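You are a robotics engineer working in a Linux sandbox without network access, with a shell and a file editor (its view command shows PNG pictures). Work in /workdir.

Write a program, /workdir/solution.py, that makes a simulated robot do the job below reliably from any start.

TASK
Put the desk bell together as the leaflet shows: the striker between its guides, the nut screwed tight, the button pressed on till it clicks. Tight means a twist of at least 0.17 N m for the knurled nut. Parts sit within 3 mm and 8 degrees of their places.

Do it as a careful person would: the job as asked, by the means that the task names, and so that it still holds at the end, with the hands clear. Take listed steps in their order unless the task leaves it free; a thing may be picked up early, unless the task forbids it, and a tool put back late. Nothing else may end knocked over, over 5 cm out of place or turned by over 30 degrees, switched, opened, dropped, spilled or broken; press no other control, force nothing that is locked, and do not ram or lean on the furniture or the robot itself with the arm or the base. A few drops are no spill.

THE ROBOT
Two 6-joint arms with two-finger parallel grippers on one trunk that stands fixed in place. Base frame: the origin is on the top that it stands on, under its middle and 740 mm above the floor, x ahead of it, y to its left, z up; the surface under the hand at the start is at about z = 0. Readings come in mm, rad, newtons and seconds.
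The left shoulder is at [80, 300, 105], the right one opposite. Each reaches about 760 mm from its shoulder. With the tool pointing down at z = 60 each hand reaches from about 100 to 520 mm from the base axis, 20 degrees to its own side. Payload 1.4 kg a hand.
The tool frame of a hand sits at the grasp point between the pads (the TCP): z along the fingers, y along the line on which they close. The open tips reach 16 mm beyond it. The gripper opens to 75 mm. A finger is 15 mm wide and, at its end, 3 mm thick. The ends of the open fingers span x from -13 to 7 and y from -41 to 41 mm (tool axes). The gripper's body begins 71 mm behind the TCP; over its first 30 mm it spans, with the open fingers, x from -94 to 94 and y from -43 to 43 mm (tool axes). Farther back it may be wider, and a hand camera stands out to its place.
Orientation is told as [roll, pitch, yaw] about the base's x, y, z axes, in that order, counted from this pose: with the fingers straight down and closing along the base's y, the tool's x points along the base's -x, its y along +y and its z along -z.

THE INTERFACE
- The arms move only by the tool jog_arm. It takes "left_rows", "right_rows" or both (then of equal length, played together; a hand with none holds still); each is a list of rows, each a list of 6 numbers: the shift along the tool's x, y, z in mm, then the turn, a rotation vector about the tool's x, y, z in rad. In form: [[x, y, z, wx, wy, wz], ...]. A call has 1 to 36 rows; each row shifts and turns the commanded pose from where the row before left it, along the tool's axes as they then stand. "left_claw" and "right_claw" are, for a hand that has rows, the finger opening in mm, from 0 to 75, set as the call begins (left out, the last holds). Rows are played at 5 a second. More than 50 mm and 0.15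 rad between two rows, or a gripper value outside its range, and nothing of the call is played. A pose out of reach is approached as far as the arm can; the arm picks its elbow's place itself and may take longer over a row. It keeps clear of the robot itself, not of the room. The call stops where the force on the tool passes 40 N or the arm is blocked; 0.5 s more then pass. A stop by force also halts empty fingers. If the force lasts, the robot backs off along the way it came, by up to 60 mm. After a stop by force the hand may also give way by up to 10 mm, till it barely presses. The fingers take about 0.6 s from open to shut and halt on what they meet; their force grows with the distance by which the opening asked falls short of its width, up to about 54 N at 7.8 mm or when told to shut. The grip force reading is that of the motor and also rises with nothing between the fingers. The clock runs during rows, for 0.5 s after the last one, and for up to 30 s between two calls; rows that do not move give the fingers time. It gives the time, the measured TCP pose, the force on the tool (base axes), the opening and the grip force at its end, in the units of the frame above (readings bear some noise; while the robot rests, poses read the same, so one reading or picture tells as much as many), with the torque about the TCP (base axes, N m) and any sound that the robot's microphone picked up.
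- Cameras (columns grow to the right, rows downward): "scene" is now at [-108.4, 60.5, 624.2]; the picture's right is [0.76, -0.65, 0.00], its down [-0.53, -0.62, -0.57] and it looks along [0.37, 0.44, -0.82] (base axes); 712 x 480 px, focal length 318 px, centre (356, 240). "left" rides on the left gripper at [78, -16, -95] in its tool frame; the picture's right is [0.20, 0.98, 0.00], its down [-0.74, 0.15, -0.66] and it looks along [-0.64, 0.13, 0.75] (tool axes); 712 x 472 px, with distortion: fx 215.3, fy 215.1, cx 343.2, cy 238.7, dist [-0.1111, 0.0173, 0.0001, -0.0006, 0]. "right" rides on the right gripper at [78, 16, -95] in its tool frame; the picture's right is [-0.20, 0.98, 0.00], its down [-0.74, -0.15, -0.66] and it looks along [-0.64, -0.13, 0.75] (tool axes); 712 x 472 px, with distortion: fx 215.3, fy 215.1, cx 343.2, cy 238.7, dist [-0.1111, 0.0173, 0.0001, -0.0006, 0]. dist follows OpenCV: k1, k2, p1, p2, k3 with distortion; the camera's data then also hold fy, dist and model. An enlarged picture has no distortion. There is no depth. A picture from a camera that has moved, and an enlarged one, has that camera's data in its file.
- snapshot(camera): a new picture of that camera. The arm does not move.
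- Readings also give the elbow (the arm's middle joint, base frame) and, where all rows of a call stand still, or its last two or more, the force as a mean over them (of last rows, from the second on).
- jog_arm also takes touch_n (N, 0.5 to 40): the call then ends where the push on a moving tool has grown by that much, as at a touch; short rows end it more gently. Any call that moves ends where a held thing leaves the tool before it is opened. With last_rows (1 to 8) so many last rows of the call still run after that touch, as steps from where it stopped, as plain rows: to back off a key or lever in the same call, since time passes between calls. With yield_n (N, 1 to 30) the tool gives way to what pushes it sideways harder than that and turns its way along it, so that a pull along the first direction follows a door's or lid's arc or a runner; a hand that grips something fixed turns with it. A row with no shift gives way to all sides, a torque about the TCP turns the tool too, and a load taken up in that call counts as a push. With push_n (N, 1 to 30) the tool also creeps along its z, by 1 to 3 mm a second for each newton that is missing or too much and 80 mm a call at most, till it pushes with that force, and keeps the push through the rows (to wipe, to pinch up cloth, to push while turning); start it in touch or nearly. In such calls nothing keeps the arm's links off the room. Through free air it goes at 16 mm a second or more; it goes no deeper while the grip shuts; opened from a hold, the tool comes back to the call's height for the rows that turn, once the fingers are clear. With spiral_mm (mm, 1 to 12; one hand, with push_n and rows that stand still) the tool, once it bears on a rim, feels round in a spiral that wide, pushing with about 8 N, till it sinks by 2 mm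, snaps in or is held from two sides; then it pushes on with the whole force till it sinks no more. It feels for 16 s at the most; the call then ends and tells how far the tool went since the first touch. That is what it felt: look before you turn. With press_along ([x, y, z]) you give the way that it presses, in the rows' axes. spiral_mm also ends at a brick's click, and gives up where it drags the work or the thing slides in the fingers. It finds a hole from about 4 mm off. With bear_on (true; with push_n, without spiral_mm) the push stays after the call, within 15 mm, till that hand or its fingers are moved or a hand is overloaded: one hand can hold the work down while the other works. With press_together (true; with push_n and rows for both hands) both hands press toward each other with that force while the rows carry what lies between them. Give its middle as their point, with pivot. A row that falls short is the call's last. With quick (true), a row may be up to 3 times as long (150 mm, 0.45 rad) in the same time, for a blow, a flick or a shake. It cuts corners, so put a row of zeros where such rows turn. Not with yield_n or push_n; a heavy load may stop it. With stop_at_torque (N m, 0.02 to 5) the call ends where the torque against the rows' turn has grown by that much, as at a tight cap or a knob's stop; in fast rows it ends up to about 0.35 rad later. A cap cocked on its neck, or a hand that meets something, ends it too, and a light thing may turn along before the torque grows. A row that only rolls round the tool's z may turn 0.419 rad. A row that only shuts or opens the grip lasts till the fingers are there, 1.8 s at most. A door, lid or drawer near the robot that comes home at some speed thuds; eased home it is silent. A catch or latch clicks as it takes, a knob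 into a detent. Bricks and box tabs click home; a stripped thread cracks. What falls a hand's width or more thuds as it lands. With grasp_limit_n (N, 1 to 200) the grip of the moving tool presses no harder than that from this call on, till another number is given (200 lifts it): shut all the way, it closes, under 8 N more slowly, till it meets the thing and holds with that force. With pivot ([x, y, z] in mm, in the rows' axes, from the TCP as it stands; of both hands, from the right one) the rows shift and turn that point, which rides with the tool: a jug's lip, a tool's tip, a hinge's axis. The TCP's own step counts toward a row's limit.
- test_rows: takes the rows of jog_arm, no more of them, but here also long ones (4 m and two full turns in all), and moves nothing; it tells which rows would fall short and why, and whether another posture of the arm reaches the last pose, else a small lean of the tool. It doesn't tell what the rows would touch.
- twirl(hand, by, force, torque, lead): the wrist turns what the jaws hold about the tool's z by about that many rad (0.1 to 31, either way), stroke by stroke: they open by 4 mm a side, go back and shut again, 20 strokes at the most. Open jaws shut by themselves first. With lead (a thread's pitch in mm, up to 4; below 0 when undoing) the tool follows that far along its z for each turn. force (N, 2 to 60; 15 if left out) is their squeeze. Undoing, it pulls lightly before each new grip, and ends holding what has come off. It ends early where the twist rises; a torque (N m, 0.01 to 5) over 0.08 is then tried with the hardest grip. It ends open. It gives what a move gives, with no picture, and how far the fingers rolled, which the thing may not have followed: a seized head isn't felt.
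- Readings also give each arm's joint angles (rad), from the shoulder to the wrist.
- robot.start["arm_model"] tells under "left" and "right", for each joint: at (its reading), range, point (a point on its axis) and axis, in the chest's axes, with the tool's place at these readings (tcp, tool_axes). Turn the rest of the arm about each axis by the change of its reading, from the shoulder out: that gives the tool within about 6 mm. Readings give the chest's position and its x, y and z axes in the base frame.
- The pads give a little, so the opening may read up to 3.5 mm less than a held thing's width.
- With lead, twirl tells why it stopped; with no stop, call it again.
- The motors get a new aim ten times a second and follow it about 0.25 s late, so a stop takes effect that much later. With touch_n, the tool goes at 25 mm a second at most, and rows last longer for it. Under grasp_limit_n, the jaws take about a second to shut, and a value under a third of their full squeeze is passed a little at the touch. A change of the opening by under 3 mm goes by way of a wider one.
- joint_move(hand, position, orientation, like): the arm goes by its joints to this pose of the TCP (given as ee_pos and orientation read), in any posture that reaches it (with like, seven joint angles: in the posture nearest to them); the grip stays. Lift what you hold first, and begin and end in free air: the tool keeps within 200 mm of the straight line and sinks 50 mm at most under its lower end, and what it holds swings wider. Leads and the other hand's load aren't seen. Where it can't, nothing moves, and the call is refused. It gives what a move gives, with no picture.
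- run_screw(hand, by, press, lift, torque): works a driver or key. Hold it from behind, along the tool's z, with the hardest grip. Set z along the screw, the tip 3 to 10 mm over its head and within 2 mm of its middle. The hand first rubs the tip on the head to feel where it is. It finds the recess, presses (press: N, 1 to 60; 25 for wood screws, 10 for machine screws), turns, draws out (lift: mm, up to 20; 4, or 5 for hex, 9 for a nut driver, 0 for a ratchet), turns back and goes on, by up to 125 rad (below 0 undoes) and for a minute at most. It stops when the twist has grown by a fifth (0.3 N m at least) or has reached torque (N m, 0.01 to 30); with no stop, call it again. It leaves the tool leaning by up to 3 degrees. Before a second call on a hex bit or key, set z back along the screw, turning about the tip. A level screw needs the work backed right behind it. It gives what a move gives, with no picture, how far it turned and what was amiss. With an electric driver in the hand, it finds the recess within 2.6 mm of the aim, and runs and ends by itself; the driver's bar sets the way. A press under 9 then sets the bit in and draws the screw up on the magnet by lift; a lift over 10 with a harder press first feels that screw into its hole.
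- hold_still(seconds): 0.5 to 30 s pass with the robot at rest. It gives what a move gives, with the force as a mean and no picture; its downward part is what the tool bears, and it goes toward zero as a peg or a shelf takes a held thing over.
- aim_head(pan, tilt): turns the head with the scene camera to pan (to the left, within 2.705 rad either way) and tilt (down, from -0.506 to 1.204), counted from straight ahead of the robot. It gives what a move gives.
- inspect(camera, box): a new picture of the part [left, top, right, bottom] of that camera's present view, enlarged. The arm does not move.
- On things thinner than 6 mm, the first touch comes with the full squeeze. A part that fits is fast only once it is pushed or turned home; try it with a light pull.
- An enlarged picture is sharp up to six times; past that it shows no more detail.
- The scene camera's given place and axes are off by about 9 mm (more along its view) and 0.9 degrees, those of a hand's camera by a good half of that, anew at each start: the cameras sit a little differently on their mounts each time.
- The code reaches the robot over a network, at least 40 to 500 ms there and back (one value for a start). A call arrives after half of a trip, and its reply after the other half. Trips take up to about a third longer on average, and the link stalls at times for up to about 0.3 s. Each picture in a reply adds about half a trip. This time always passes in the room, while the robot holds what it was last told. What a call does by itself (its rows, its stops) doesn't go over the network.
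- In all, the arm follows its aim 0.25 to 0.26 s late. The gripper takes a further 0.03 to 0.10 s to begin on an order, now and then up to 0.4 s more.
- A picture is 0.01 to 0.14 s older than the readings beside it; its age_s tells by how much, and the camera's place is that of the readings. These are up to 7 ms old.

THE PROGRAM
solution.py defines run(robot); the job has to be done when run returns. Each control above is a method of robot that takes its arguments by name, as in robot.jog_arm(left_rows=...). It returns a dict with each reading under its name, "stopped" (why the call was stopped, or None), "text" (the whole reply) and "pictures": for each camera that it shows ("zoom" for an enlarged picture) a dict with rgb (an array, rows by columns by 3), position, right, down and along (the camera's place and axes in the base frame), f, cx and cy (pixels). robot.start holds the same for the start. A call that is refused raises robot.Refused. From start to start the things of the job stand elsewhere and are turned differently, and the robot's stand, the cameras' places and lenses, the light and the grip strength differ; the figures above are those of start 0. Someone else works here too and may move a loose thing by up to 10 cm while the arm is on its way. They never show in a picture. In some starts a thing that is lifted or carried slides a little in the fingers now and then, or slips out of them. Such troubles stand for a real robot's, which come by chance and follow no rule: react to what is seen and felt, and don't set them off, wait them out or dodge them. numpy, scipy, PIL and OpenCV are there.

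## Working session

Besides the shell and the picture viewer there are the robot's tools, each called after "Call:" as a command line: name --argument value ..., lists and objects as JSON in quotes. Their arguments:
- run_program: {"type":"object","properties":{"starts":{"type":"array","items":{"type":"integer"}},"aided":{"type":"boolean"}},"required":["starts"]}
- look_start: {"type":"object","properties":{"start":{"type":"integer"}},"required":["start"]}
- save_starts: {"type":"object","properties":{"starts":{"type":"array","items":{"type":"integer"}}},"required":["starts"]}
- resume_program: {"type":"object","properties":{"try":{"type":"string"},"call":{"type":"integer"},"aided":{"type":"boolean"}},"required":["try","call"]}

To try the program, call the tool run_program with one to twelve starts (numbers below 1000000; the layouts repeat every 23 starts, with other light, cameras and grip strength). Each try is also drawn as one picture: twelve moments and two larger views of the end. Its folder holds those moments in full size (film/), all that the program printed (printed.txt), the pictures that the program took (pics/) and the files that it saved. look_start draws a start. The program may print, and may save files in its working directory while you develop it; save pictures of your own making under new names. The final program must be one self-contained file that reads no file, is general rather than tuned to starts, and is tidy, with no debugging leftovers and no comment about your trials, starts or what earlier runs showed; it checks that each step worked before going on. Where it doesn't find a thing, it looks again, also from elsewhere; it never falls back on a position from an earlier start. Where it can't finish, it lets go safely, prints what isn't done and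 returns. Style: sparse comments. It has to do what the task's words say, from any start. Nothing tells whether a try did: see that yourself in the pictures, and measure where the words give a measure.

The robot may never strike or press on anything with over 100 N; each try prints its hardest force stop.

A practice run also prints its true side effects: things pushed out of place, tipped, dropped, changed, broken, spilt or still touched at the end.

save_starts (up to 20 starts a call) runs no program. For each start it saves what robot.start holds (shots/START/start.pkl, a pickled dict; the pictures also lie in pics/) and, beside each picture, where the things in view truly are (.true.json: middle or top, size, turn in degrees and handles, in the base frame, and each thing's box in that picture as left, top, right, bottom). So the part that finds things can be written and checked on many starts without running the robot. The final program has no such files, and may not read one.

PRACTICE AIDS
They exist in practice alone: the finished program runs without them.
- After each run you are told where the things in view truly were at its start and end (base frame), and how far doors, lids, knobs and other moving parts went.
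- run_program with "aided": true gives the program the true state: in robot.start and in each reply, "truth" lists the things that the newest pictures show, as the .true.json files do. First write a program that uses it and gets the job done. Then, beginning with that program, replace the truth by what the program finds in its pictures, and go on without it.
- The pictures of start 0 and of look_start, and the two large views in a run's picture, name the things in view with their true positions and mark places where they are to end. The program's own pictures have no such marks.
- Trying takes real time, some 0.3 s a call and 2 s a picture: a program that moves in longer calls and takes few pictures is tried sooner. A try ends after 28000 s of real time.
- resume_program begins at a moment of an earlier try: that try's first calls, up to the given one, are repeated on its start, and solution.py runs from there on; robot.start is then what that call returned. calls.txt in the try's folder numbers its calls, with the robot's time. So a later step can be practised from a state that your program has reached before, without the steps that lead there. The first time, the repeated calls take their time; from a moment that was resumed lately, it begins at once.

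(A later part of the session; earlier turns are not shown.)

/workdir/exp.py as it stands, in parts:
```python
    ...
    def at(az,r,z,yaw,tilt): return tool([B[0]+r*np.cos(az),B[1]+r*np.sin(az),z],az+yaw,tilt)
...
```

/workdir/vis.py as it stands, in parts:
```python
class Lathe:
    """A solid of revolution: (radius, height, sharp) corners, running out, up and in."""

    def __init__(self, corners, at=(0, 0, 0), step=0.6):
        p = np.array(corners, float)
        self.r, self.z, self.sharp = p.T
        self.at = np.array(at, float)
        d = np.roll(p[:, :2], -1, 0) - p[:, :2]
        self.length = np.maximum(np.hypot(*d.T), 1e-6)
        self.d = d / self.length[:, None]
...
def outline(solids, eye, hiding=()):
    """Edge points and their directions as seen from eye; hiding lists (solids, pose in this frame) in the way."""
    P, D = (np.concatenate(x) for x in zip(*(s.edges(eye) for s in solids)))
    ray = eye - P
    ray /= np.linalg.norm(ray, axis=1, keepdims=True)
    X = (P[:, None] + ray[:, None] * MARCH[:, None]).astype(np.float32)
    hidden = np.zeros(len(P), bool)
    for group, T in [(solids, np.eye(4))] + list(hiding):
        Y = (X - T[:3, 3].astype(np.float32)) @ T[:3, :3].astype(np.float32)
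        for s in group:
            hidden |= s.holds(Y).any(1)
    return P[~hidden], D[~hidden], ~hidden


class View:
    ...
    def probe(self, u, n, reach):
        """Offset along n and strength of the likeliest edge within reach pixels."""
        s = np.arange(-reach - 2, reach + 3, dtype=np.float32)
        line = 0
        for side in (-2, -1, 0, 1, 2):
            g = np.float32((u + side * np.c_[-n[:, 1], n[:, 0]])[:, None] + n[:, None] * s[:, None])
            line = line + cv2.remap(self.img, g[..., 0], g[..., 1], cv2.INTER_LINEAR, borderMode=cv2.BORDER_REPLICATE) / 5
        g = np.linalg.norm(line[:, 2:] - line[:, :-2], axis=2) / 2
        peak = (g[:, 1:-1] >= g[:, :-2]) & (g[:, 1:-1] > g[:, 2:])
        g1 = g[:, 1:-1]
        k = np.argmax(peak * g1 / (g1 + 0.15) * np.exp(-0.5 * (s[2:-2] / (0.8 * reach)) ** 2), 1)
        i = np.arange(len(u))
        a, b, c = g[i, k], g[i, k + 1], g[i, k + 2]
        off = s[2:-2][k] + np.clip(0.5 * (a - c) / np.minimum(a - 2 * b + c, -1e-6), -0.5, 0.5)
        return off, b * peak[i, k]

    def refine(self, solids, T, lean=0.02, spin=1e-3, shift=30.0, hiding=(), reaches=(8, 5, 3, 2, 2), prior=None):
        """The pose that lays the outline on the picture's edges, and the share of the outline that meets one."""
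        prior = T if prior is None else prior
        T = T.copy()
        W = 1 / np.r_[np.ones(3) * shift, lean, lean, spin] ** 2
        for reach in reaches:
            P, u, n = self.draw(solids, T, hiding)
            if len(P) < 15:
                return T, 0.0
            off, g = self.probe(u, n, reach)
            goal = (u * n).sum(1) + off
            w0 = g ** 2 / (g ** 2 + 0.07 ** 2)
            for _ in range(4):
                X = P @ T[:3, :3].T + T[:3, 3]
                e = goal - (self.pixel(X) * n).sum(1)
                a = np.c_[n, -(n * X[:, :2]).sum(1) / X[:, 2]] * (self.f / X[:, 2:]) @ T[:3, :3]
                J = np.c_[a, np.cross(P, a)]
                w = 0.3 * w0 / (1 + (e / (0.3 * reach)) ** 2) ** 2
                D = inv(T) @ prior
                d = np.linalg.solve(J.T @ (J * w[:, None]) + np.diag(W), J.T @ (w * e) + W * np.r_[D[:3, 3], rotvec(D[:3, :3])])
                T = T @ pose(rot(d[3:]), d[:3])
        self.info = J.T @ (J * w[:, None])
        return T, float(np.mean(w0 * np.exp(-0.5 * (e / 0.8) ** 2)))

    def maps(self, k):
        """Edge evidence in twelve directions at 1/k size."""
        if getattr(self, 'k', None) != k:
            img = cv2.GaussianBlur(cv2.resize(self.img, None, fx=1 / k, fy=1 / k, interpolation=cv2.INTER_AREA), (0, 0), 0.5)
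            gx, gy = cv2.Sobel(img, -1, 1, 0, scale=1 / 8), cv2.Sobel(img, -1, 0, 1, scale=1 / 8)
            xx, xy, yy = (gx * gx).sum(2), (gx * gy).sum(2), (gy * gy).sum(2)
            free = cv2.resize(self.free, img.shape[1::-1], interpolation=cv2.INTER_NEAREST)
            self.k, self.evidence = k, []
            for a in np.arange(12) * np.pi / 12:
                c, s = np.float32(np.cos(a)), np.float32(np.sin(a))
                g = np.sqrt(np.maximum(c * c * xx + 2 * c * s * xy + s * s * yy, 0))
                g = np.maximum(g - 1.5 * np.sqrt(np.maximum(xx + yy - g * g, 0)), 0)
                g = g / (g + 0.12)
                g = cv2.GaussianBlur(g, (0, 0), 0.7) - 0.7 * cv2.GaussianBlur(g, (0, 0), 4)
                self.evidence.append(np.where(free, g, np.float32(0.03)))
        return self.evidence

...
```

```bash
mkdir -p /workdir/src && cd /workdir/src && cat > a_kin.py <<'E'
import itertools

import cv2
import numpy as np
from scipy.spatial.transform import Rotation as Rot

PI = np.pi
UP = np.array([0.0, 0.0, 1.0])
DOWN = np.diag([-1.0, 1.0, -1.0])


class Failed(Exception):
    pass


def rot(v):
    return cv2.Rodrigues(np.asarray(v, float).reshape(3, 1))[0]


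def rotvec(R):
    return Rot.from_matrix(R).as_rotvec()


def pose(R, p):
    T = np.eye(4)
    T[:3, :3], T[:3, 3] = R, p
    return T


def inv(T):
    return pose(T[:3, :3].T, -T[:3, :3].T @ T[:3, 3])


def apply(T, P):
    return np.asarray(P, float) @ T[:3, :3].T + T[:3, 3]


def unit(v):
    return np.asarray(v, float) / np.linalg.norm(v)


def shifted(T, d):
    return pose(T[:3, :3], T[:3, 3] + d)


def upright(p=(0, 0, 0), yaw=0.0):
    return pose(rot(UP * yaw), p)


def yaw_of(T):
    return np.arctan2(T[1, 0], T[0, 0])


def lean_of(T):
    return np.arccos(np.clip(T[2, 2], -1, 1))


def wrap(a):
    return (a + PI) % (2 * PI) - PI


def read_pose(r):
    return pose(Rot.from_euler('xyz', r['left_orientation']).as_matrix() @ DOWN, r['left_ee_pos'])


def camera_pose(pic):
    return pose(Rot.from_matrix(np.c_[pic['right'], pic['down'], pic['along']]).as_matrix(), pic['position'])


class Chain:
    """The left arm's six joints, from the model that the robot gives."""

    def __init__(self, start):
        m, live = start['arm_model']['left'], [0, 1, 3, 4, 5, 6]
        C, c = np.array(start['chest axes'], float).T, np.array(start['chest position'], float)
        self.q0 = np.array(m['at'])[live]
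        self.lo, self.hi = np.array(m['range'])[live].T
        self.axes = np.array([unit(C @ m['axis'][j]) for j in live])
        self.points = np.array([C @ m['point'][j] + c for j in live])
        self.T0 = pose(Rot.from_matrix(C @ np.array(m['tool_axes']).T).as_matrix(), C @ m['tcp'] + c)
        T, _, p = self.frames(np.array([0, 0, 1, 1, 1, 0]) * PI / 2)
        wrist = np.array([p[5, 0], p[5, 1], p[4, 2]])
        self.base, self.level, self.wrist = p[0, :2], T[:3, :3], apply(inv(T), wrist)
        flat = [x[0] - p[0, 0] + 1j * x[2] for x in (p[1], p[2], p[3], wrist)]
        self.shoulder, (self.upper, self.fore, self.neck) = flat[0], np.diff(flat)

    def frames(self, q):
        R, p = np.eye(3), np.zeros(3)
        axes, points = [], []
        for a, o, d in zip(self.axes, self.points, q - self.q0):
            axes.append(R @ a)
            points.append(R @ o + p)
            S = rot(a * d)
            R, p = R @ S, p + R @ (o - S @ o)
        return pose(R, p) @ self.T0, np.array(axes), np.array(points)

    def fk(self, q):
        return self.frames(q)[0]

    def jacobian(self, q, X):
        _, axes, points = self.frames(q)
        return np.vstack([np.cross(axes, X - points).T, axes.T])

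    def weight(self, q):
        """Rough torque of gravity on each joint, N m."""
        T, axes, p = self.frames(q)
        centres = np.array([(p[1] + p[2]) / 2, (p[2] + p[3]) / 2, p[4], p[5], apply(T, [-35, 0, -110])])
        mass = np.array([1.4, 1.0, 0.45, 0.4, 0.8]) * (np.arange(1, 6) >= np.arange(6)[:, None])
        moment = mass @ centres - mass.sum(1)[:, None] * p
        return 0.00981 * (moment[:, 0] * axes[:, 1] - moment[:, 1] * axes[:, 0])

    def rough(self, T):
        """Joint angles for a tool pose, elbow up; None where the arm is too short."""
        w = apply(T, self.wrist)
        d = w[:2] - self.base
        az = np.arctan2(d[1], d[0])
        E = rot(-az * UP) @ T[:3, :3] @ self.level.T
        pitch, roll = np.arctan2(E[0, 2], E[2, 2]), np.arcsin(np.clip(-E[1, 2], -1, 1))
        v = np.hypot(*d) + 1j * w[2] - self.neck * np.exp(-1j * pitch) - self.shoulder
        a, b = abs(self.upper), abs(self.fore)
        c = (a * a + abs(v) ** 2 - b * b) / (2 * a * abs(v))
        if abs(c) >= 0.995:
            return None
        upper = a * np.exp(1j * (np.angle(v) + np.arccos(c)))
        q2, q23 = np.angle(self.upper / upper), np.angle(self.fore / (v - upper))
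        return np.array([-az, q2, q23 - q2 + PI / 2, pitch - q23 + PI / 2, roll + PI / 2, np.arctan2(E[1, 0], E[1, 1])])

    def solve(self, T, q=None):
        q = self.rough(T) if q is None else q
        if q is None:
            raise Failed('a pose is out of reach')
        for _ in range(3):
            A = self.fk(q)
            gap = np.r_[T[:3, 3] - A[:3, 3], rotvec(T[:3, :3] @ A[:3, :3].T)]
            q = q + np.linalg.lstsq(self.jacobian(q, A[:3, 3]), gap, rcond=1e-5)[0]
        return q

    def polar(self, p):
        d = p[:2] - self.base
        return np.hypot(*d), np.arctan2(d[1], d[0])
E
cat > b_vis.py <<'E'


class Lathe:
    """A solid of revolution: (radius, height, sharp) corners, running out, up and in."""

    def __init__(self, corners, at=(0, 0, 0), step=0.5):
        p = np.array(corners, float)
        self.r, self.z, self.sharp = p.T
        self.at = np.array(at, float)
        d = np.roll(p[:, :2], -1, 0) - p[:, :2]
        self.length = np.maximum(np.hypot(*d.T), 1e-6)
        self.d = d / self.length[:, None]
        self.n = np.c_[self.d[:, 1], -self.d[:, 0]]
        count = (2 * PI * self.r / step).astype(int)
        self.ring = np.repeat(np.arange(len(p)), count)
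        self.angle = np.concatenate([(np.arange(k) + 0.37 * i % 1) * 2 * PI / max(k, 1) for i, k in enumerate(count)])
        count = np.round(self.length / step).astype(int) * (self.r + np.roll(self.r, -1) > 0) * (abs(self.n[:, 0]) > 0.05)
        self.wall = np.repeat(np.arange(len(p)), count)
        self.share = np.concatenate([(np.arange(k) + 0.5) / max(k, 1) for k in count])
        self.z0 = self.z.min() - 0.3
        grid = np.zeros((int((self.z.max() - self.z0) * 10) + 5, int(self.r.max() * 10) + 5), np.uint8)
        cv2.fillPoly(grid, [np.int32(np.c_[self.r, self.z - self.z0] * 160)], 1, shift=4)
        self.grid = cv2.erode(grid, np.ones((3, 3), np.uint8)).astype(bool)

    def edges(self, eye):
        eye = eye - self.at
        rho, phi, h = np.hypot(eye[0], eye[1]) + 1e-6, np.arctan2(eye[1], eye[0]), eye[2]
        i, t = self.ring, self.angle
        a, b = (n[:, 0] * (rho * np.cos(t) - self.r[i]) + n[:, 1] * (h - self.z[i]) > 0 for n in (self.n[i - 1], self.n[i]))
        keep = (a != b) | (a & (self.sharp[i] > 0))
        i, t, j = i[keep], t[keep] + phi, self.wall
        c = (self.n[j, 0] * self.r[j] - self.n[j, 1] * (h - self.z[j])) / (self.n[j, 0] * rho)
        keep = abs(c) < 1
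        j, s, u = np.tile(j[keep], 2), np.tile(self.share[keep], 2), phi + np.r_[np.arccos(c[keep]), -np.arccos(c[keep])]
        k, s, w = np.r_[i, j], np.r_[np.zeros(len(i)), s * self.length[j]], np.r_[t, u]
        r, z = self.r[k] + s * self.d[k, 0], self.z[k] + s * self.d[k, 1]
        along = np.r_[np.c_[-np.sin(t), np.cos(t), 0 * t], np.c_[self.d[j, 0] * np.cos(u), self.d[j, 0] * np.sin(u), self.d[j, 1]]]
        return np.c_[r * np.cos(w), r * np.sin(w), z] + self.at, along

    def holds(self, X):
        X = X - self.at.astype(np.float32)
        i = np.clip((X[..., 2] - self.z0) * 10 + 0.5, 0, self.grid.shape[0] - 1).astype(np.int32)
        j = np.minimum(np.hypot(X[..., 0], X[..., 1]) * 10 + 0.5, self.grid.shape[1] - 1).astype(np.int32)
        return self.grid[i, j]


class Wire:
    """Straight edges along the given runs of corners, and a test for what lies inside their solid."""

    def __init__(self, runs, holds=lambda X: np.zeros(X.shape[:-1], bool), step=0.5):
        P, D = [], []
        for run in runs:
            for a, b in zip(run, run[1:]):
                k = max(1, int(np.linalg.norm(np.subtract(b, a)) / step))
                P.append(a + np.outer((np.arange(k) + 0.5) / k, np.subtract(b, a)))
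                D.append(np.tile(unit(np.subtract(b, a)), (k, 1)))
        self.P, self.D, self.holds = np.concatenate(P), np.concatenate(D), holds

    def edges(self, eye):
        return self.P, self.D


def rectangle(x0, x1, y0, y1, z):
    return [(x0, y0, z), (x1, y0, z), (x1, y1, z), (x0, y1, z), (x0, y0, z)]


MARCH = np.r_[np.arange(0.4, 8, 0.6), np.arange(8, 75, 1.5)].astype(np.float32)


def outline(solids, eye, hiding=()):
    """Edge points and their directions as seen from eye; hiding lists (solids, pose in this frame) in the way."""
    P, D = (np.concatenate(x) for x in zip(*(s.edges(eye) for s in solids)))
    ray = eye - P
    ray /= np.linalg.norm(ray, axis=1, keepdims=True)
    X = (P[:, None] + ray[:, None] * MARCH[:, None]).astype(np.float32)
    hidden = np.zeros(len(P), bool)
    for group, T in [(solids, np.eye(4))] + list(hiding):
        Y = (X - T[:3, 3].astype(np.float32)) @ T[:3, :3].astype(np.float32)
        for s in group:
            hidden |= s.holds(Y).any(1)
    return P[~hidden], D[~hidden]


class View:
    """A picture without distortion; poses given to its methods are in its camera's frame."""

    def __init__(self, pic):
        self.rgb, self.f, self.c = pic['rgb'], pic['f'], np.array([pic['cx'], pic['cy']]) - 0.5
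        self.size = np.array(self.rgb.shape[1::-1])
        x = np.sqrt(self.rgb.astype(np.float32) + 6)
        x *= 10 / np.percentile(x[::8, ::8], 75)
        self.img = cv2.GaussianBlur(x @ np.float32([[.3, 1.1, .5], [.5, -1.1, .5], [.2, 0, -1]]), (0, 0), 0.8)
        self.evidence = {}

    def pixel(self, X):
        return self.c + self.f * X[..., :2] / np.maximum(X[..., 2:], 1.0)

    def draw(self, solids, T, hiding=(), margin=2):
        back = inv(T)
        P, D = outline(solids, back[:3, 3], [(s, back @ H) for s, H in hiding])
        u = self.pixel(apply(T, P))
        d = self.pixel(apply(T, P + 0.1 * D)) - u
        n = np.c_[d[:, 1], -d[:, 0]] / (np.linalg.norm(d, axis=1, keepdims=True) + 1e-9)
        ok = ((u > margin) & (u < self.size - 1 - margin)).all(1)
        return P[ok], u[ok], n[ok]

    def probe(self, u, n, reach):
        """Offset along n and strength of the likeliest edge within reach pixels."""
        s = np.arange(-reach - 2, reach + 3, dtype=np.float32)
        line = 0
        for side in (-2, -1, 0, 1, 2):
            g = np.float32((u + side * np.c_[-n[:, 1], n[:, 0]])[:, None] + n[:, None] * s[:, None])
            line = line + cv2.remap(self.img, g[..., 0], g[..., 1], cv2.INTER_LINEAR, borderMode=cv2.BORDER_REPLICATE) / 5
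        g = np.linalg.norm(line[:, 2:] - line[:, :-2], axis=2) / 2
        mid = g[:, 1:-1]
        peak = (mid >= g[:, :-2]) & (mid > g[:, 2:])
        k = np.argmax(peak * mid / (mid + 0.15) * np.exp(-0.5 * (s[2:-2] / (0.8 * reach)) ** 2), 1)
        i = np.arange(len(u))
        a, b, c = g[i, k], g[i, k + 1], g[i, k + 2]
        return s[2:-2][k] + np.clip(0.5 * (a - c) / np.minimum(a - 2 * b + c, -1e-6), -0.5, 0.5), b * peak[i, k]

    def refine(self, solids, T, lean=0.01, spin=1e-3, hiding=(), reaches=(6, 4, 3, 2, 2)):
        """The pose that lays the outline on the picture's edges, and the share of the outline that meets one."""
        first, W = T, 1 / np.r_[30, 30, 30, lean, lean, spin] ** 2
        for reach in reaches:
            P, u, n = self.draw(solids, T, hiding)
            if len(P) < 15:
                return T, 0.0
            off, g = self.probe(u, n, reach)
            goal, strong = (u * n).sum(1) + off, g ** 2 / (g ** 2 + 0.07 ** 2)
            for _ in range(4):
                X = apply(T, P)
                e = goal - (self.pixel(X) * n).sum(1)
                a = np.c_[n, -(n * X[:, :2]).sum(1) / X[:, 2]] * (self.f / X[:, 2:]) @ T[:3, :3]
                J = np.c_[a, np.cross(P, a)]
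                w = 0.3 * strong / (1 + (e / (0.3 * reach)) ** 2) ** 2
                D = inv(T) @ first
                d = np.linalg.solve(J.T @ (J * w[:, None]) + np.diag(W), J.T @ (w * e) + W * np.r_[D[:3, 3], rotvec(D[:3, :3])])
                T = T @ pose(rot(d[3:]), d[:3])
        return T, float(np.mean(strong * np.exp(-0.5 * (e / 0.8) ** 2)))

    def maps(self, k):
        """Edge evidence in twelve directions at 1/k size."""
        if k not in self.evidence:
            img = cv2.resize(self.img, None, fx=1 / k, fy=1 / k, interpolation=cv2.INTER_AREA)
            img = cv2.GaussianBlur(img, (0, 0), 0.5)
            gx, gy = cv2.Sobel(img, -1, 1, 0, scale=1 / 8), cv2.Sobel(img, -1, 0, 1, scale=1 / 8)
            xx, xy, yy = (gx * gx).sum(2), (gx * gy).sum(2), (gy * gy).sum(2)
            self.evidence[k] = []
            for a in np.arange(12) * PI / 12:
                c, s = np.float32(np.cos(a)), np.float32(np.sin(a))
                g = np.sqrt(np.maximum(c * c * xx + 2 * c * s * xy + s * s * yy, 0))
                g = np.maximum(g - 1.5 * np.sqrt(np.maximum(xx + yy - g * g, 0)), 0)
                g = g / (g + 0.12)
                self.evidence[k].append(cv2.GaussianBlur(g, (0, 0), 0.7) - 0.7 * cv2.GaussianBlur(g, (0, 0), 4))
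        return self.evidence[k]

    def seek(self, solids, guesses, span, hiding=(), best=3, k=3):
        """Slides each guessed pose up to span mm across the picture; gives the best few poses."""
        R = int(np.clip(span * self.f / guesses[0][2, 3] / k, 2, 120))
        pad = 2 * R + 2
        maps = [cv2.copyMakeBorder(m, pad, pad, pad, pad, cv2.BORDER_CONSTANT, value=0.02) for m in self.maps(k)]
        found = []
        for T in guesses:
            P, u, n = self.draw(solids, T, hiding, margin=-R * k)
            if len(P) < 15:
                continue
            pick = np.linspace(0, len(P) - 1, min(len(P), 220)).astype(int)
            way = np.round(np.arctan2(n[pick, 1], n[pick, 0]) * 12 / PI).astype(int) % 12
            S = np.zeros((2 * R + 1, 2 * R + 1), np.float32)
            for (x, y), m in zip(np.round((u[pick] + 0.5) / k - 0.5).astype(int) + pad, way):
                S += maps[m][y - R:y + R + 1, x - R:x + R + 1]
            depth = apply(T, P.mean(0))[2]
            for _ in range(2):
                y, x = np.unravel_index(S.argmax(), S.shape)
                found.append((S[y, x] / len(pick), shifted(T, np.array([x - R, y - R, 0]) * k * depth / self.f)))
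                cv2.circle(S, (int(x), int(y)), 4, -1e3, -1)
        return [T for _, T in sorted(found, key=lambda c: -c[0])[:best]]

    def find(self, solids, guesses, span, hiding=(), best=3, k=3, **freedom):
        tries = self.seek(solids, guesses, span, hiding, best, k) if span else guesses
        fits = [self.refine(solids, T, hiding=hiding, **freedom) for T in tries]
        return max(fits, key=lambda c: c[1], default=(guesses[0], 0.0))


def at_depths(T, point, scales):
    """The pose moved along the line of sight to one of its points."""
    return [shifted(T, apply(T, point) * (s - 1)) for s in scales]
E
cat > c_parts.py <<'E'


# Shapes in mm, each standing on z = 0 with its axis along z.

def tube(radius, height, bore, mouth=0.85):
    return Lathe([(bore + mouth, 0, 0), (radius, 0, 0), (radius, height, 1), (bore + mouth, height, 1),
                  (bore, height - mouth, 1), (bore, mouth, 0)])


def dome(radius, skirt, height, hole):
    arc = [(radius * np.cos(a), skirt + (height - skirt) * np.sin(a), 0) for a in np.linspace(0, np.arccos(hole / radius), 16)]
    top = arc[-1][1]
    return Lathe([(radius - 1.5, 0, 0), (radius, 0, 0)] + arc[:-1] + [(hole, top, 1), (hole, top - 1.5, 0)], step=0.9)


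def fingers(width):
    def holds(X):
        x, y, up = X[..., 0], abs(X[..., 1]) - width / 2, 16.1 - X[..., 2]
        return (up > 0) & (y > -0.3) & (y < np.maximum(3.1 + 0.18 * up, 0.42 * up - 3.5)) & (x < 7) & (x > -5.6 - 0.78 * up)

    corners = [(-29.4, 0.1, -15), (-5.5, 0.1, 15.6), (6.1, 0.1, 15.74), (6.7, 2.76, 15.8), (6.7, 7.72, -12), (6.7, 18.53, -38)]
    return [Wire([[(x, s * (width / 2 + y), z) for x, y, z in corners] for s in (-1, 1)], holds, step=0.7)]


class Part:
    """tips: height of the fingertips when it is gripped; entry: height of the place that first meets the bell;
    seat: its height on the bell; rest: its height where it waits."""

    def __init__(self, name, solids, radius, height, tips=0.0, squeeze=20, entry=0.0, seat=0.0, rest=0.0):
        self.name, self.solids, self.radius, self.height = name, solids, radius, height
        self.tips, self.squeeze, self.entry, self.seat, self.rest = tips, squeeze, entry, seat, rest
        self.middle = UP * height * 0.7


POST_TOP = 55.0
HAMMER = np.array([18.0, 0, 0])
TIP = np.array([0, 0, 15.8])

GUIDES = Wire([rectangle(12.9, 23.1, s * 6.36, s * 8.93, 18.2) for s in (-1, 1)])
FOOT = Part('foot', [Lathe([(0, 0, 0), (42, 0, 0), (42, 6.2, 1), (36, 11.2, 0), (26, 12.5, 0), (0, 12.5, 0)], step=1.2),
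                     Lathe([(0, 12.5, 0), (4.9, 12.5, 0), (4.9, 42.4, 1), (4.9, 53.6, 0), (3.9, 55, 1), (3.35, 55, 1),
                            (2.44, 53.8, 1), (2.44, 20, 0), (0, 20, 0)])], 42, POST_TOP)
STRIKER = Part('striker', [tube(8.8, 4, 5.2), Lathe([(0, 0, 0), (5.67, 0, 0), (5.67, 12.75, 0), (3.92, 15, 1), (0, 15, 0)], HAMMER)],
               8.8, 15, tips=0.0, seat=12.4)
SPACER = Part('spacer', [tube(8.32, 22, 5.2)], 8.32, 22, tips=13.5, seat=16.4)
WASHER = Part('washer', [Lathe([(5.45, 0, 0), (11, 0, 0), (11, 4.05, 1), (5.45, 4.05, 1)])], 11, 4, tips=-2.0, squeeze=12, seat=38.4, rest=14)
GONG = Part('gong', [dome(29, 3.6, 28.4, 5.36)], 29, 28, tips=0.0, entry=26.0, seat=16.4)
NUT = Part('nut', [tube(12.5, 9.7, 5.15)], 12.5, 10, tips=1.5, seat=44.4)
PLUNGER = Part('plunger', [Lathe([(0, 19, 0), (2, 19, 0), (2, 39, 0), (4.5, 39, 0), (4.5, 49, 1), (2, 49, 0), (2, 54, 0),
                                  (1.14, 55, 1), (0, 55, 0)], step=0.4)], 4.5, 55, tips=40.5, seat=16, rest=8)
BUTTON = Part('button', [Lathe([(0, 0, 0), (8, 0, 0), (8, 9.9, 1), (5, 12, 0), (0, 12, 0)])], 8, 12, tips=2.0, squeeze=40, seat=65)
ORDER = [STRIKER, SPACER, WASHER, GONG, NUT, PLUNGER, BUTTON]
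STRIKER.middle = np.array([6.0, 0, 4])
E
cat > d_body.py <<'E'


class Body:
    """Where the hand and its camera truly are: a Kalman filter, fed with sightings of the thing at hand.

    State: each joint's offset, sag under weight, play and passing error; the camera's turn about the fingertips;
    the place of the thing."""

    SLOP = np.array([1.0, 1.2, 1.2, 2.0, 2.0, 2.0]) / 1000

    def __init__(self, chain, mount):
        self.chain, self.seat, self.thing, self.last = chain, mount, None, chain.q0
        self.x = np.r_[np.zeros(6), np.array([0, 0.7, 2, 7, 8, 0]) / 1000, 0.42, 0.03, 0.1, 0.08, 0.08, 0.03, np.zeros(12)]
        self.P = np.diag(np.r_[np.array([10, 20, 25, 35, 35, 35, 0, 1, 1, 3, 3, 0]) / 1000, 0.12, np.full(5, 0.05),
                               self.SLOP, np.full(3, 0.005), np.ones(3)] ** 2)

    @property
    def play(self):
        return self.x[12:18]

    @property
    def mount(self):
        R = rot(self.x[24:27])
        return pose(R, TIP - R @ TIP) @ self.seat

    def offset(self, q):
        return self.x[:6] + self.x[6:12] * self.chain.weight(q) + self.x[18:24]

    def links(self, q, aim):
        return q + self.offset(q) - self.play * np.clip(aim - q, -0.05, 0.05)

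    def moved(self, q):
        keep = np.ones(30)
        keep[18:24] = np.exp(-abs(q - self.last) / 0.15 - abs(q - self.last).max() / 0.4)
        self.x, self.P, self.last = self.x * keep, self.P * np.outer(keep, keep), q
        self.P[18:24, 18:24] += np.diag((1 - keep[18:24] ** 2) * self.SLOP ** 2)

    def expect(self, thing, p, across, height):
        self.thing, self.x[27:] = thing, p
        self.P[27:], self.P[:, 27:] = 0, 0
        self.P[27:, 27:] = np.diag([across, across, height]) ** 2

    def learn(self, q, aim, point, lift, depth, axis=None):
        """Takes in a point (camera frame) seen lift mm above the thing's foot, and perhaps the upright's direction.
        Returns False, and changes nothing, where that is too unlike what is known."""
        x0, loads = self.x.copy(), np.r_[np.ones(6), self.chain.weight(q), -np.clip(aim - q, -0.05, 0.05), np.ones(6)]
        n = 3 if axis is None else 5
        for _ in range(3):
            T, axes, points = self.chain.frames(self.links(q, aim))
            C = T @ self.mount
            W, a = apply(C, point), C[:3, :3] @ (UP if axis is None else axis)
            axes = np.r_[axes, T[:3, :3].T]
            J = np.r_[np.cross(axes, W - np.r_[points, [apply(T, TIP)] * 3]).T, np.cross(axes, a).T[:2]]
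            H = np.c_[np.tile(J[:, :6], 4) * loads, J[:, 6:], -np.eye(5, 3)][:n]
            sight = np.r_[W - C[:3, 3], 0, 0] * depth
            R = (np.diag([0.12, 0.12, 0.12, 0.005, 0.005]) ** 2 + np.outer(sight, sight))[:n, :n]
            r = np.r_[self.x[27:] + UP * lift - W, -a[:2]][:n] + H @ (self.x - x0)
            S = np.linalg.inv(H @ self.P @ H.T + R)
            K = self.P @ H.T @ S
            self.x = x0 + K @ r
        self.surprise = r @ S @ r
        if self.surprise > 30:
            self.x = x0
            return False
        self.P = self.P - K @ H @ self.P
        self.P = (self.P + self.P.T) / 2
        return True


class Arm:
    """Moves the left arm by true joint angles, leading each joint by its friction."""

    LEAST = np.array([2.5, 12, 8, 8, 7, 6]) / 1000

    def __init__(self, robot):
        self.robot, self.chain = robot, Chain(robot.start)
        self.lens = robot.start['pictures']['left']
        self.body = Body(self.chain, inv(read_pose(robot.start)) @ camera_pose(self.lens))
        self.q = self.chain.q0
        self.take(robot.start)
        self.aim, self.extra = self.q.copy(), np.zeros((3, 6))

    def take(self, reply):
        self.reply, self.width = reply, reply['left_grip_width']
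        self.q = self.chain.solve(read_pose(reply), np.array(reply['left_joint angles'])[[0, 1, 3, 4, 5, 6]])
        self.body.moved(self.q)
        return reply

    @property
    def links(self):
        return self.body.links(self.q, self.aim)

    @property
    def tool(self):
        return self.chain.fk(self.links)

    @property
    def camera(self):
        return self.tool @ self.body.mount

    def slack(self, links):
        if links is None:
            return -1.0
        q = links - self.body.x[:6]
        return min((q - self.chain.lo).min(), (self.chain.hi - q).min()) - 0.045

    def friction(self, q, way):
        load = abs(self.chain.weight(q))
        band = (np.array([9, 10, 8, 18.5, 19, 16]) + np.array([0, 2, 2, 9, 7, 0]) * load) / 1000
        return np.array([2, -3, -3, 0, 1, 1]) / 1000 + way * band + self.extra[way.astype(int), range(6)]

    def aims(self, path):
        """The motors' aims for a path of true angles; a joint that has nowhere to go is left slack."""
        held, way, out = self.links, np.zeros(6), []
        for links in path:
            d = links - held
            go = (abs(d) > 0.002) | (d * way > 0)
            way, held = np.sign(d) * go, np.where(go, links, held)
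            out.append(held - self.body.offset(held) + (1 + self.body.play) * self.friction(held, way))
        return out, way

    def rows(self, aims):
        rows, last, T = [], self.aim, self.chain.fk(self.aim)
        for aim in aims:
            D = inv(T) @ self.chain.fk(aim)
            n = int(max(np.linalg.norm(D[:3, 3]) / 46, np.linalg.norm(rotvec(D[:3, :3])) / 0.14)) + 1
            for q in np.linspace(last, aim, n + 1)[1:]:
                D, T = inv(T), self.chain.fk(q)
                D = D @ T
                rows.append((q, np.r_[D[:3, 3], rotvec(D[:3, :3])].tolist()))
            last = aim
        return rows

    def play(self, aims, **options):
        rows, self.heard = self.rows(aims), ''
        for i in range(0, len(rows), 36):
            reply = self.take(self.robot.jog_arm(left_rows=[row for _, row in rows[i:i + 36]], **options))
            self.aim, self.heard = rows[i:i + 36][-1][0], self.heard + reply['text']
            if reply['stopped']:
                self.aim = self.q.copy()
                return False
        return True

    def follow(self, path, free=True, **options):
        aims, way = self.aims(path)
        before = self.q
        done = self.play(aims, **options)
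        if done and free:
            miss = self.aim - self.q - self.friction(self.q, way)
            told = ((self.q - before) * way > 0.012) & (abs(miss) < 0.015)
            self.extra[way.astype(int), range(6)] += 0.25 * miss * told
        return done

    def steps(self, A, B, speed):
        far = max(np.linalg.norm(B[:3, 3] - A[:3, 3]), 330 * np.linalg.norm(rotvec(A[:3, :3].T @ B[:3, :3])))
        n = max(3, int(np.ceil(5 * far / speed)))
        return 0.5 - 0.5 * np.cos(PI * np.arange(1, n + 1) / n)

    def straight(self, T, speed=50, start=None):
        A = self.tool if start is None else start
        turn = rotvec(A[:3, :3].T @ T[:3, :3])
        return [self.chain.solve(pose(A[:3, :3] @ rot(turn * s), A[:3, 3] + (T[:3, 3] - A[:3, 3]) * s))
                for s in self.steps(A, T, speed)]

    def swing(self, a, b, speed=150):
        return [a + (b - a) * s for s in self.steps(self.chain.fk(a), self.chain.fk(b), speed)]

    def line(self, T, speed=50, **options):
        return self.follow(self.straight(T, speed), **options)

    def grip(self, opening, rows=3, **options):
        self.play([self.aim] * rows, left_claw=float(np.clip(opening, 0, 75)), **options)
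        return self.width

    def sink(self, point, depth):
        """Lowers a point of the tool by the shoulder alone, which keeps the other joints from jerking."""
        links = self.links
        turn = -depth / self.chain.jacobian(links, apply(self.tool, point))[2, 1]
        return self.follow([links + np.eye(6)[1] * turn * s for s in (0.3, 0.7, 1)], free=False)

    def aside(self, point, target):
        """How far a point of the tool would pass from the target if it sank to it."""
        X = apply(self.tool, point)
        way = self.chain.jacobian(self.links, (X + target) / 2)[:3, 1]
        return (target - X - way * (target - X)[2] / way[2])[:2]

    def centre(self, point, target, within, tries=6, spin=0.0):
        """Brings a point of the tool over the target by steps of the joints that can make them most finely."""
        least = self.LEAST.copy()
        for _ in range(tries):
            miss, links = self.aside(point, target), self.links
            if np.linalg.norm(miss) < within:
                return True
            J = self.chain.jacobian(links, apply(self.tool, point))
            J[:2] -= np.outer(J[:2, 1] / J[2, 1], J[2])
            J *= np.array([1, 1, 0.12, 12, 12, spin + 1])[:, None]
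            goal, best = np.r_[miss, np.zeros(4)], (miss @ miss, np.zeros(6))
            for joints in itertools.chain(*(itertools.combinations((0, 2, 3, 4, 5), n) for n in (1, 2))):
                j, step = list(joints), np.zeros(6)
                step[j] = np.linalg.lstsq(J[:, j], goal, rcond=None)[0]
                step = np.sign(step) * np.maximum(abs(step), least)
                cost = ((J @ step - goal) ** 2).sum() + ((J[:2, j] * 0.3 * least[j]) ** 2).sum()
                if cost < best[0] and self.slack(links + step) > -0.02:
                    best = cost, step
            step = best[1]
            if not step.any():
                break
            self.follow([links + step] * 2, free=False)
            least = np.where((self.links - links) * step < 0.3 * step ** 2, abs(step) + 0.3 * least, least)
        return np.linalg.norm(self.aside(point, target)) < within

    def picture(self, points):
        """An enlarged picture from the hand that holds these points (camera frame)."""
        x = points[:, :2] / np.maximum(points[:, 2:], 0.3 * np.linalg.norm(points, axis=1, keepdims=True))
        rr, (k1, k2) = np.minimum((x * x).sum(1, keepdims=True), 3), self.lens['dist'][:2]
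        u = [self.lens['cx'], self.lens['cy']] + self.lens['f'] * x * (1 + k1 * rr + k2 * rr * rr)
        return enlarge(self.robot, 'left', self.lens, u)


def enlarge(robot, camera, whole, pixels):
    size = np.array(whole['rgb'].shape[1::-1])
    lo, hi = np.clip(pixels.min(0), 0, size), np.clip(pixels.max(0), 0, size)
    half = size / 2 * np.clip(((hi - lo) / size).max(), 1 / 6, 1)
    mid = np.clip((lo + hi) / 2, half, size - half)
    box = [int(round(x)) for x in np.r_[mid - half, mid + half]]
    return robot.inspect(camera=camera, box=box)['pictures']['zoom']
E
```

```text
(no output)
```

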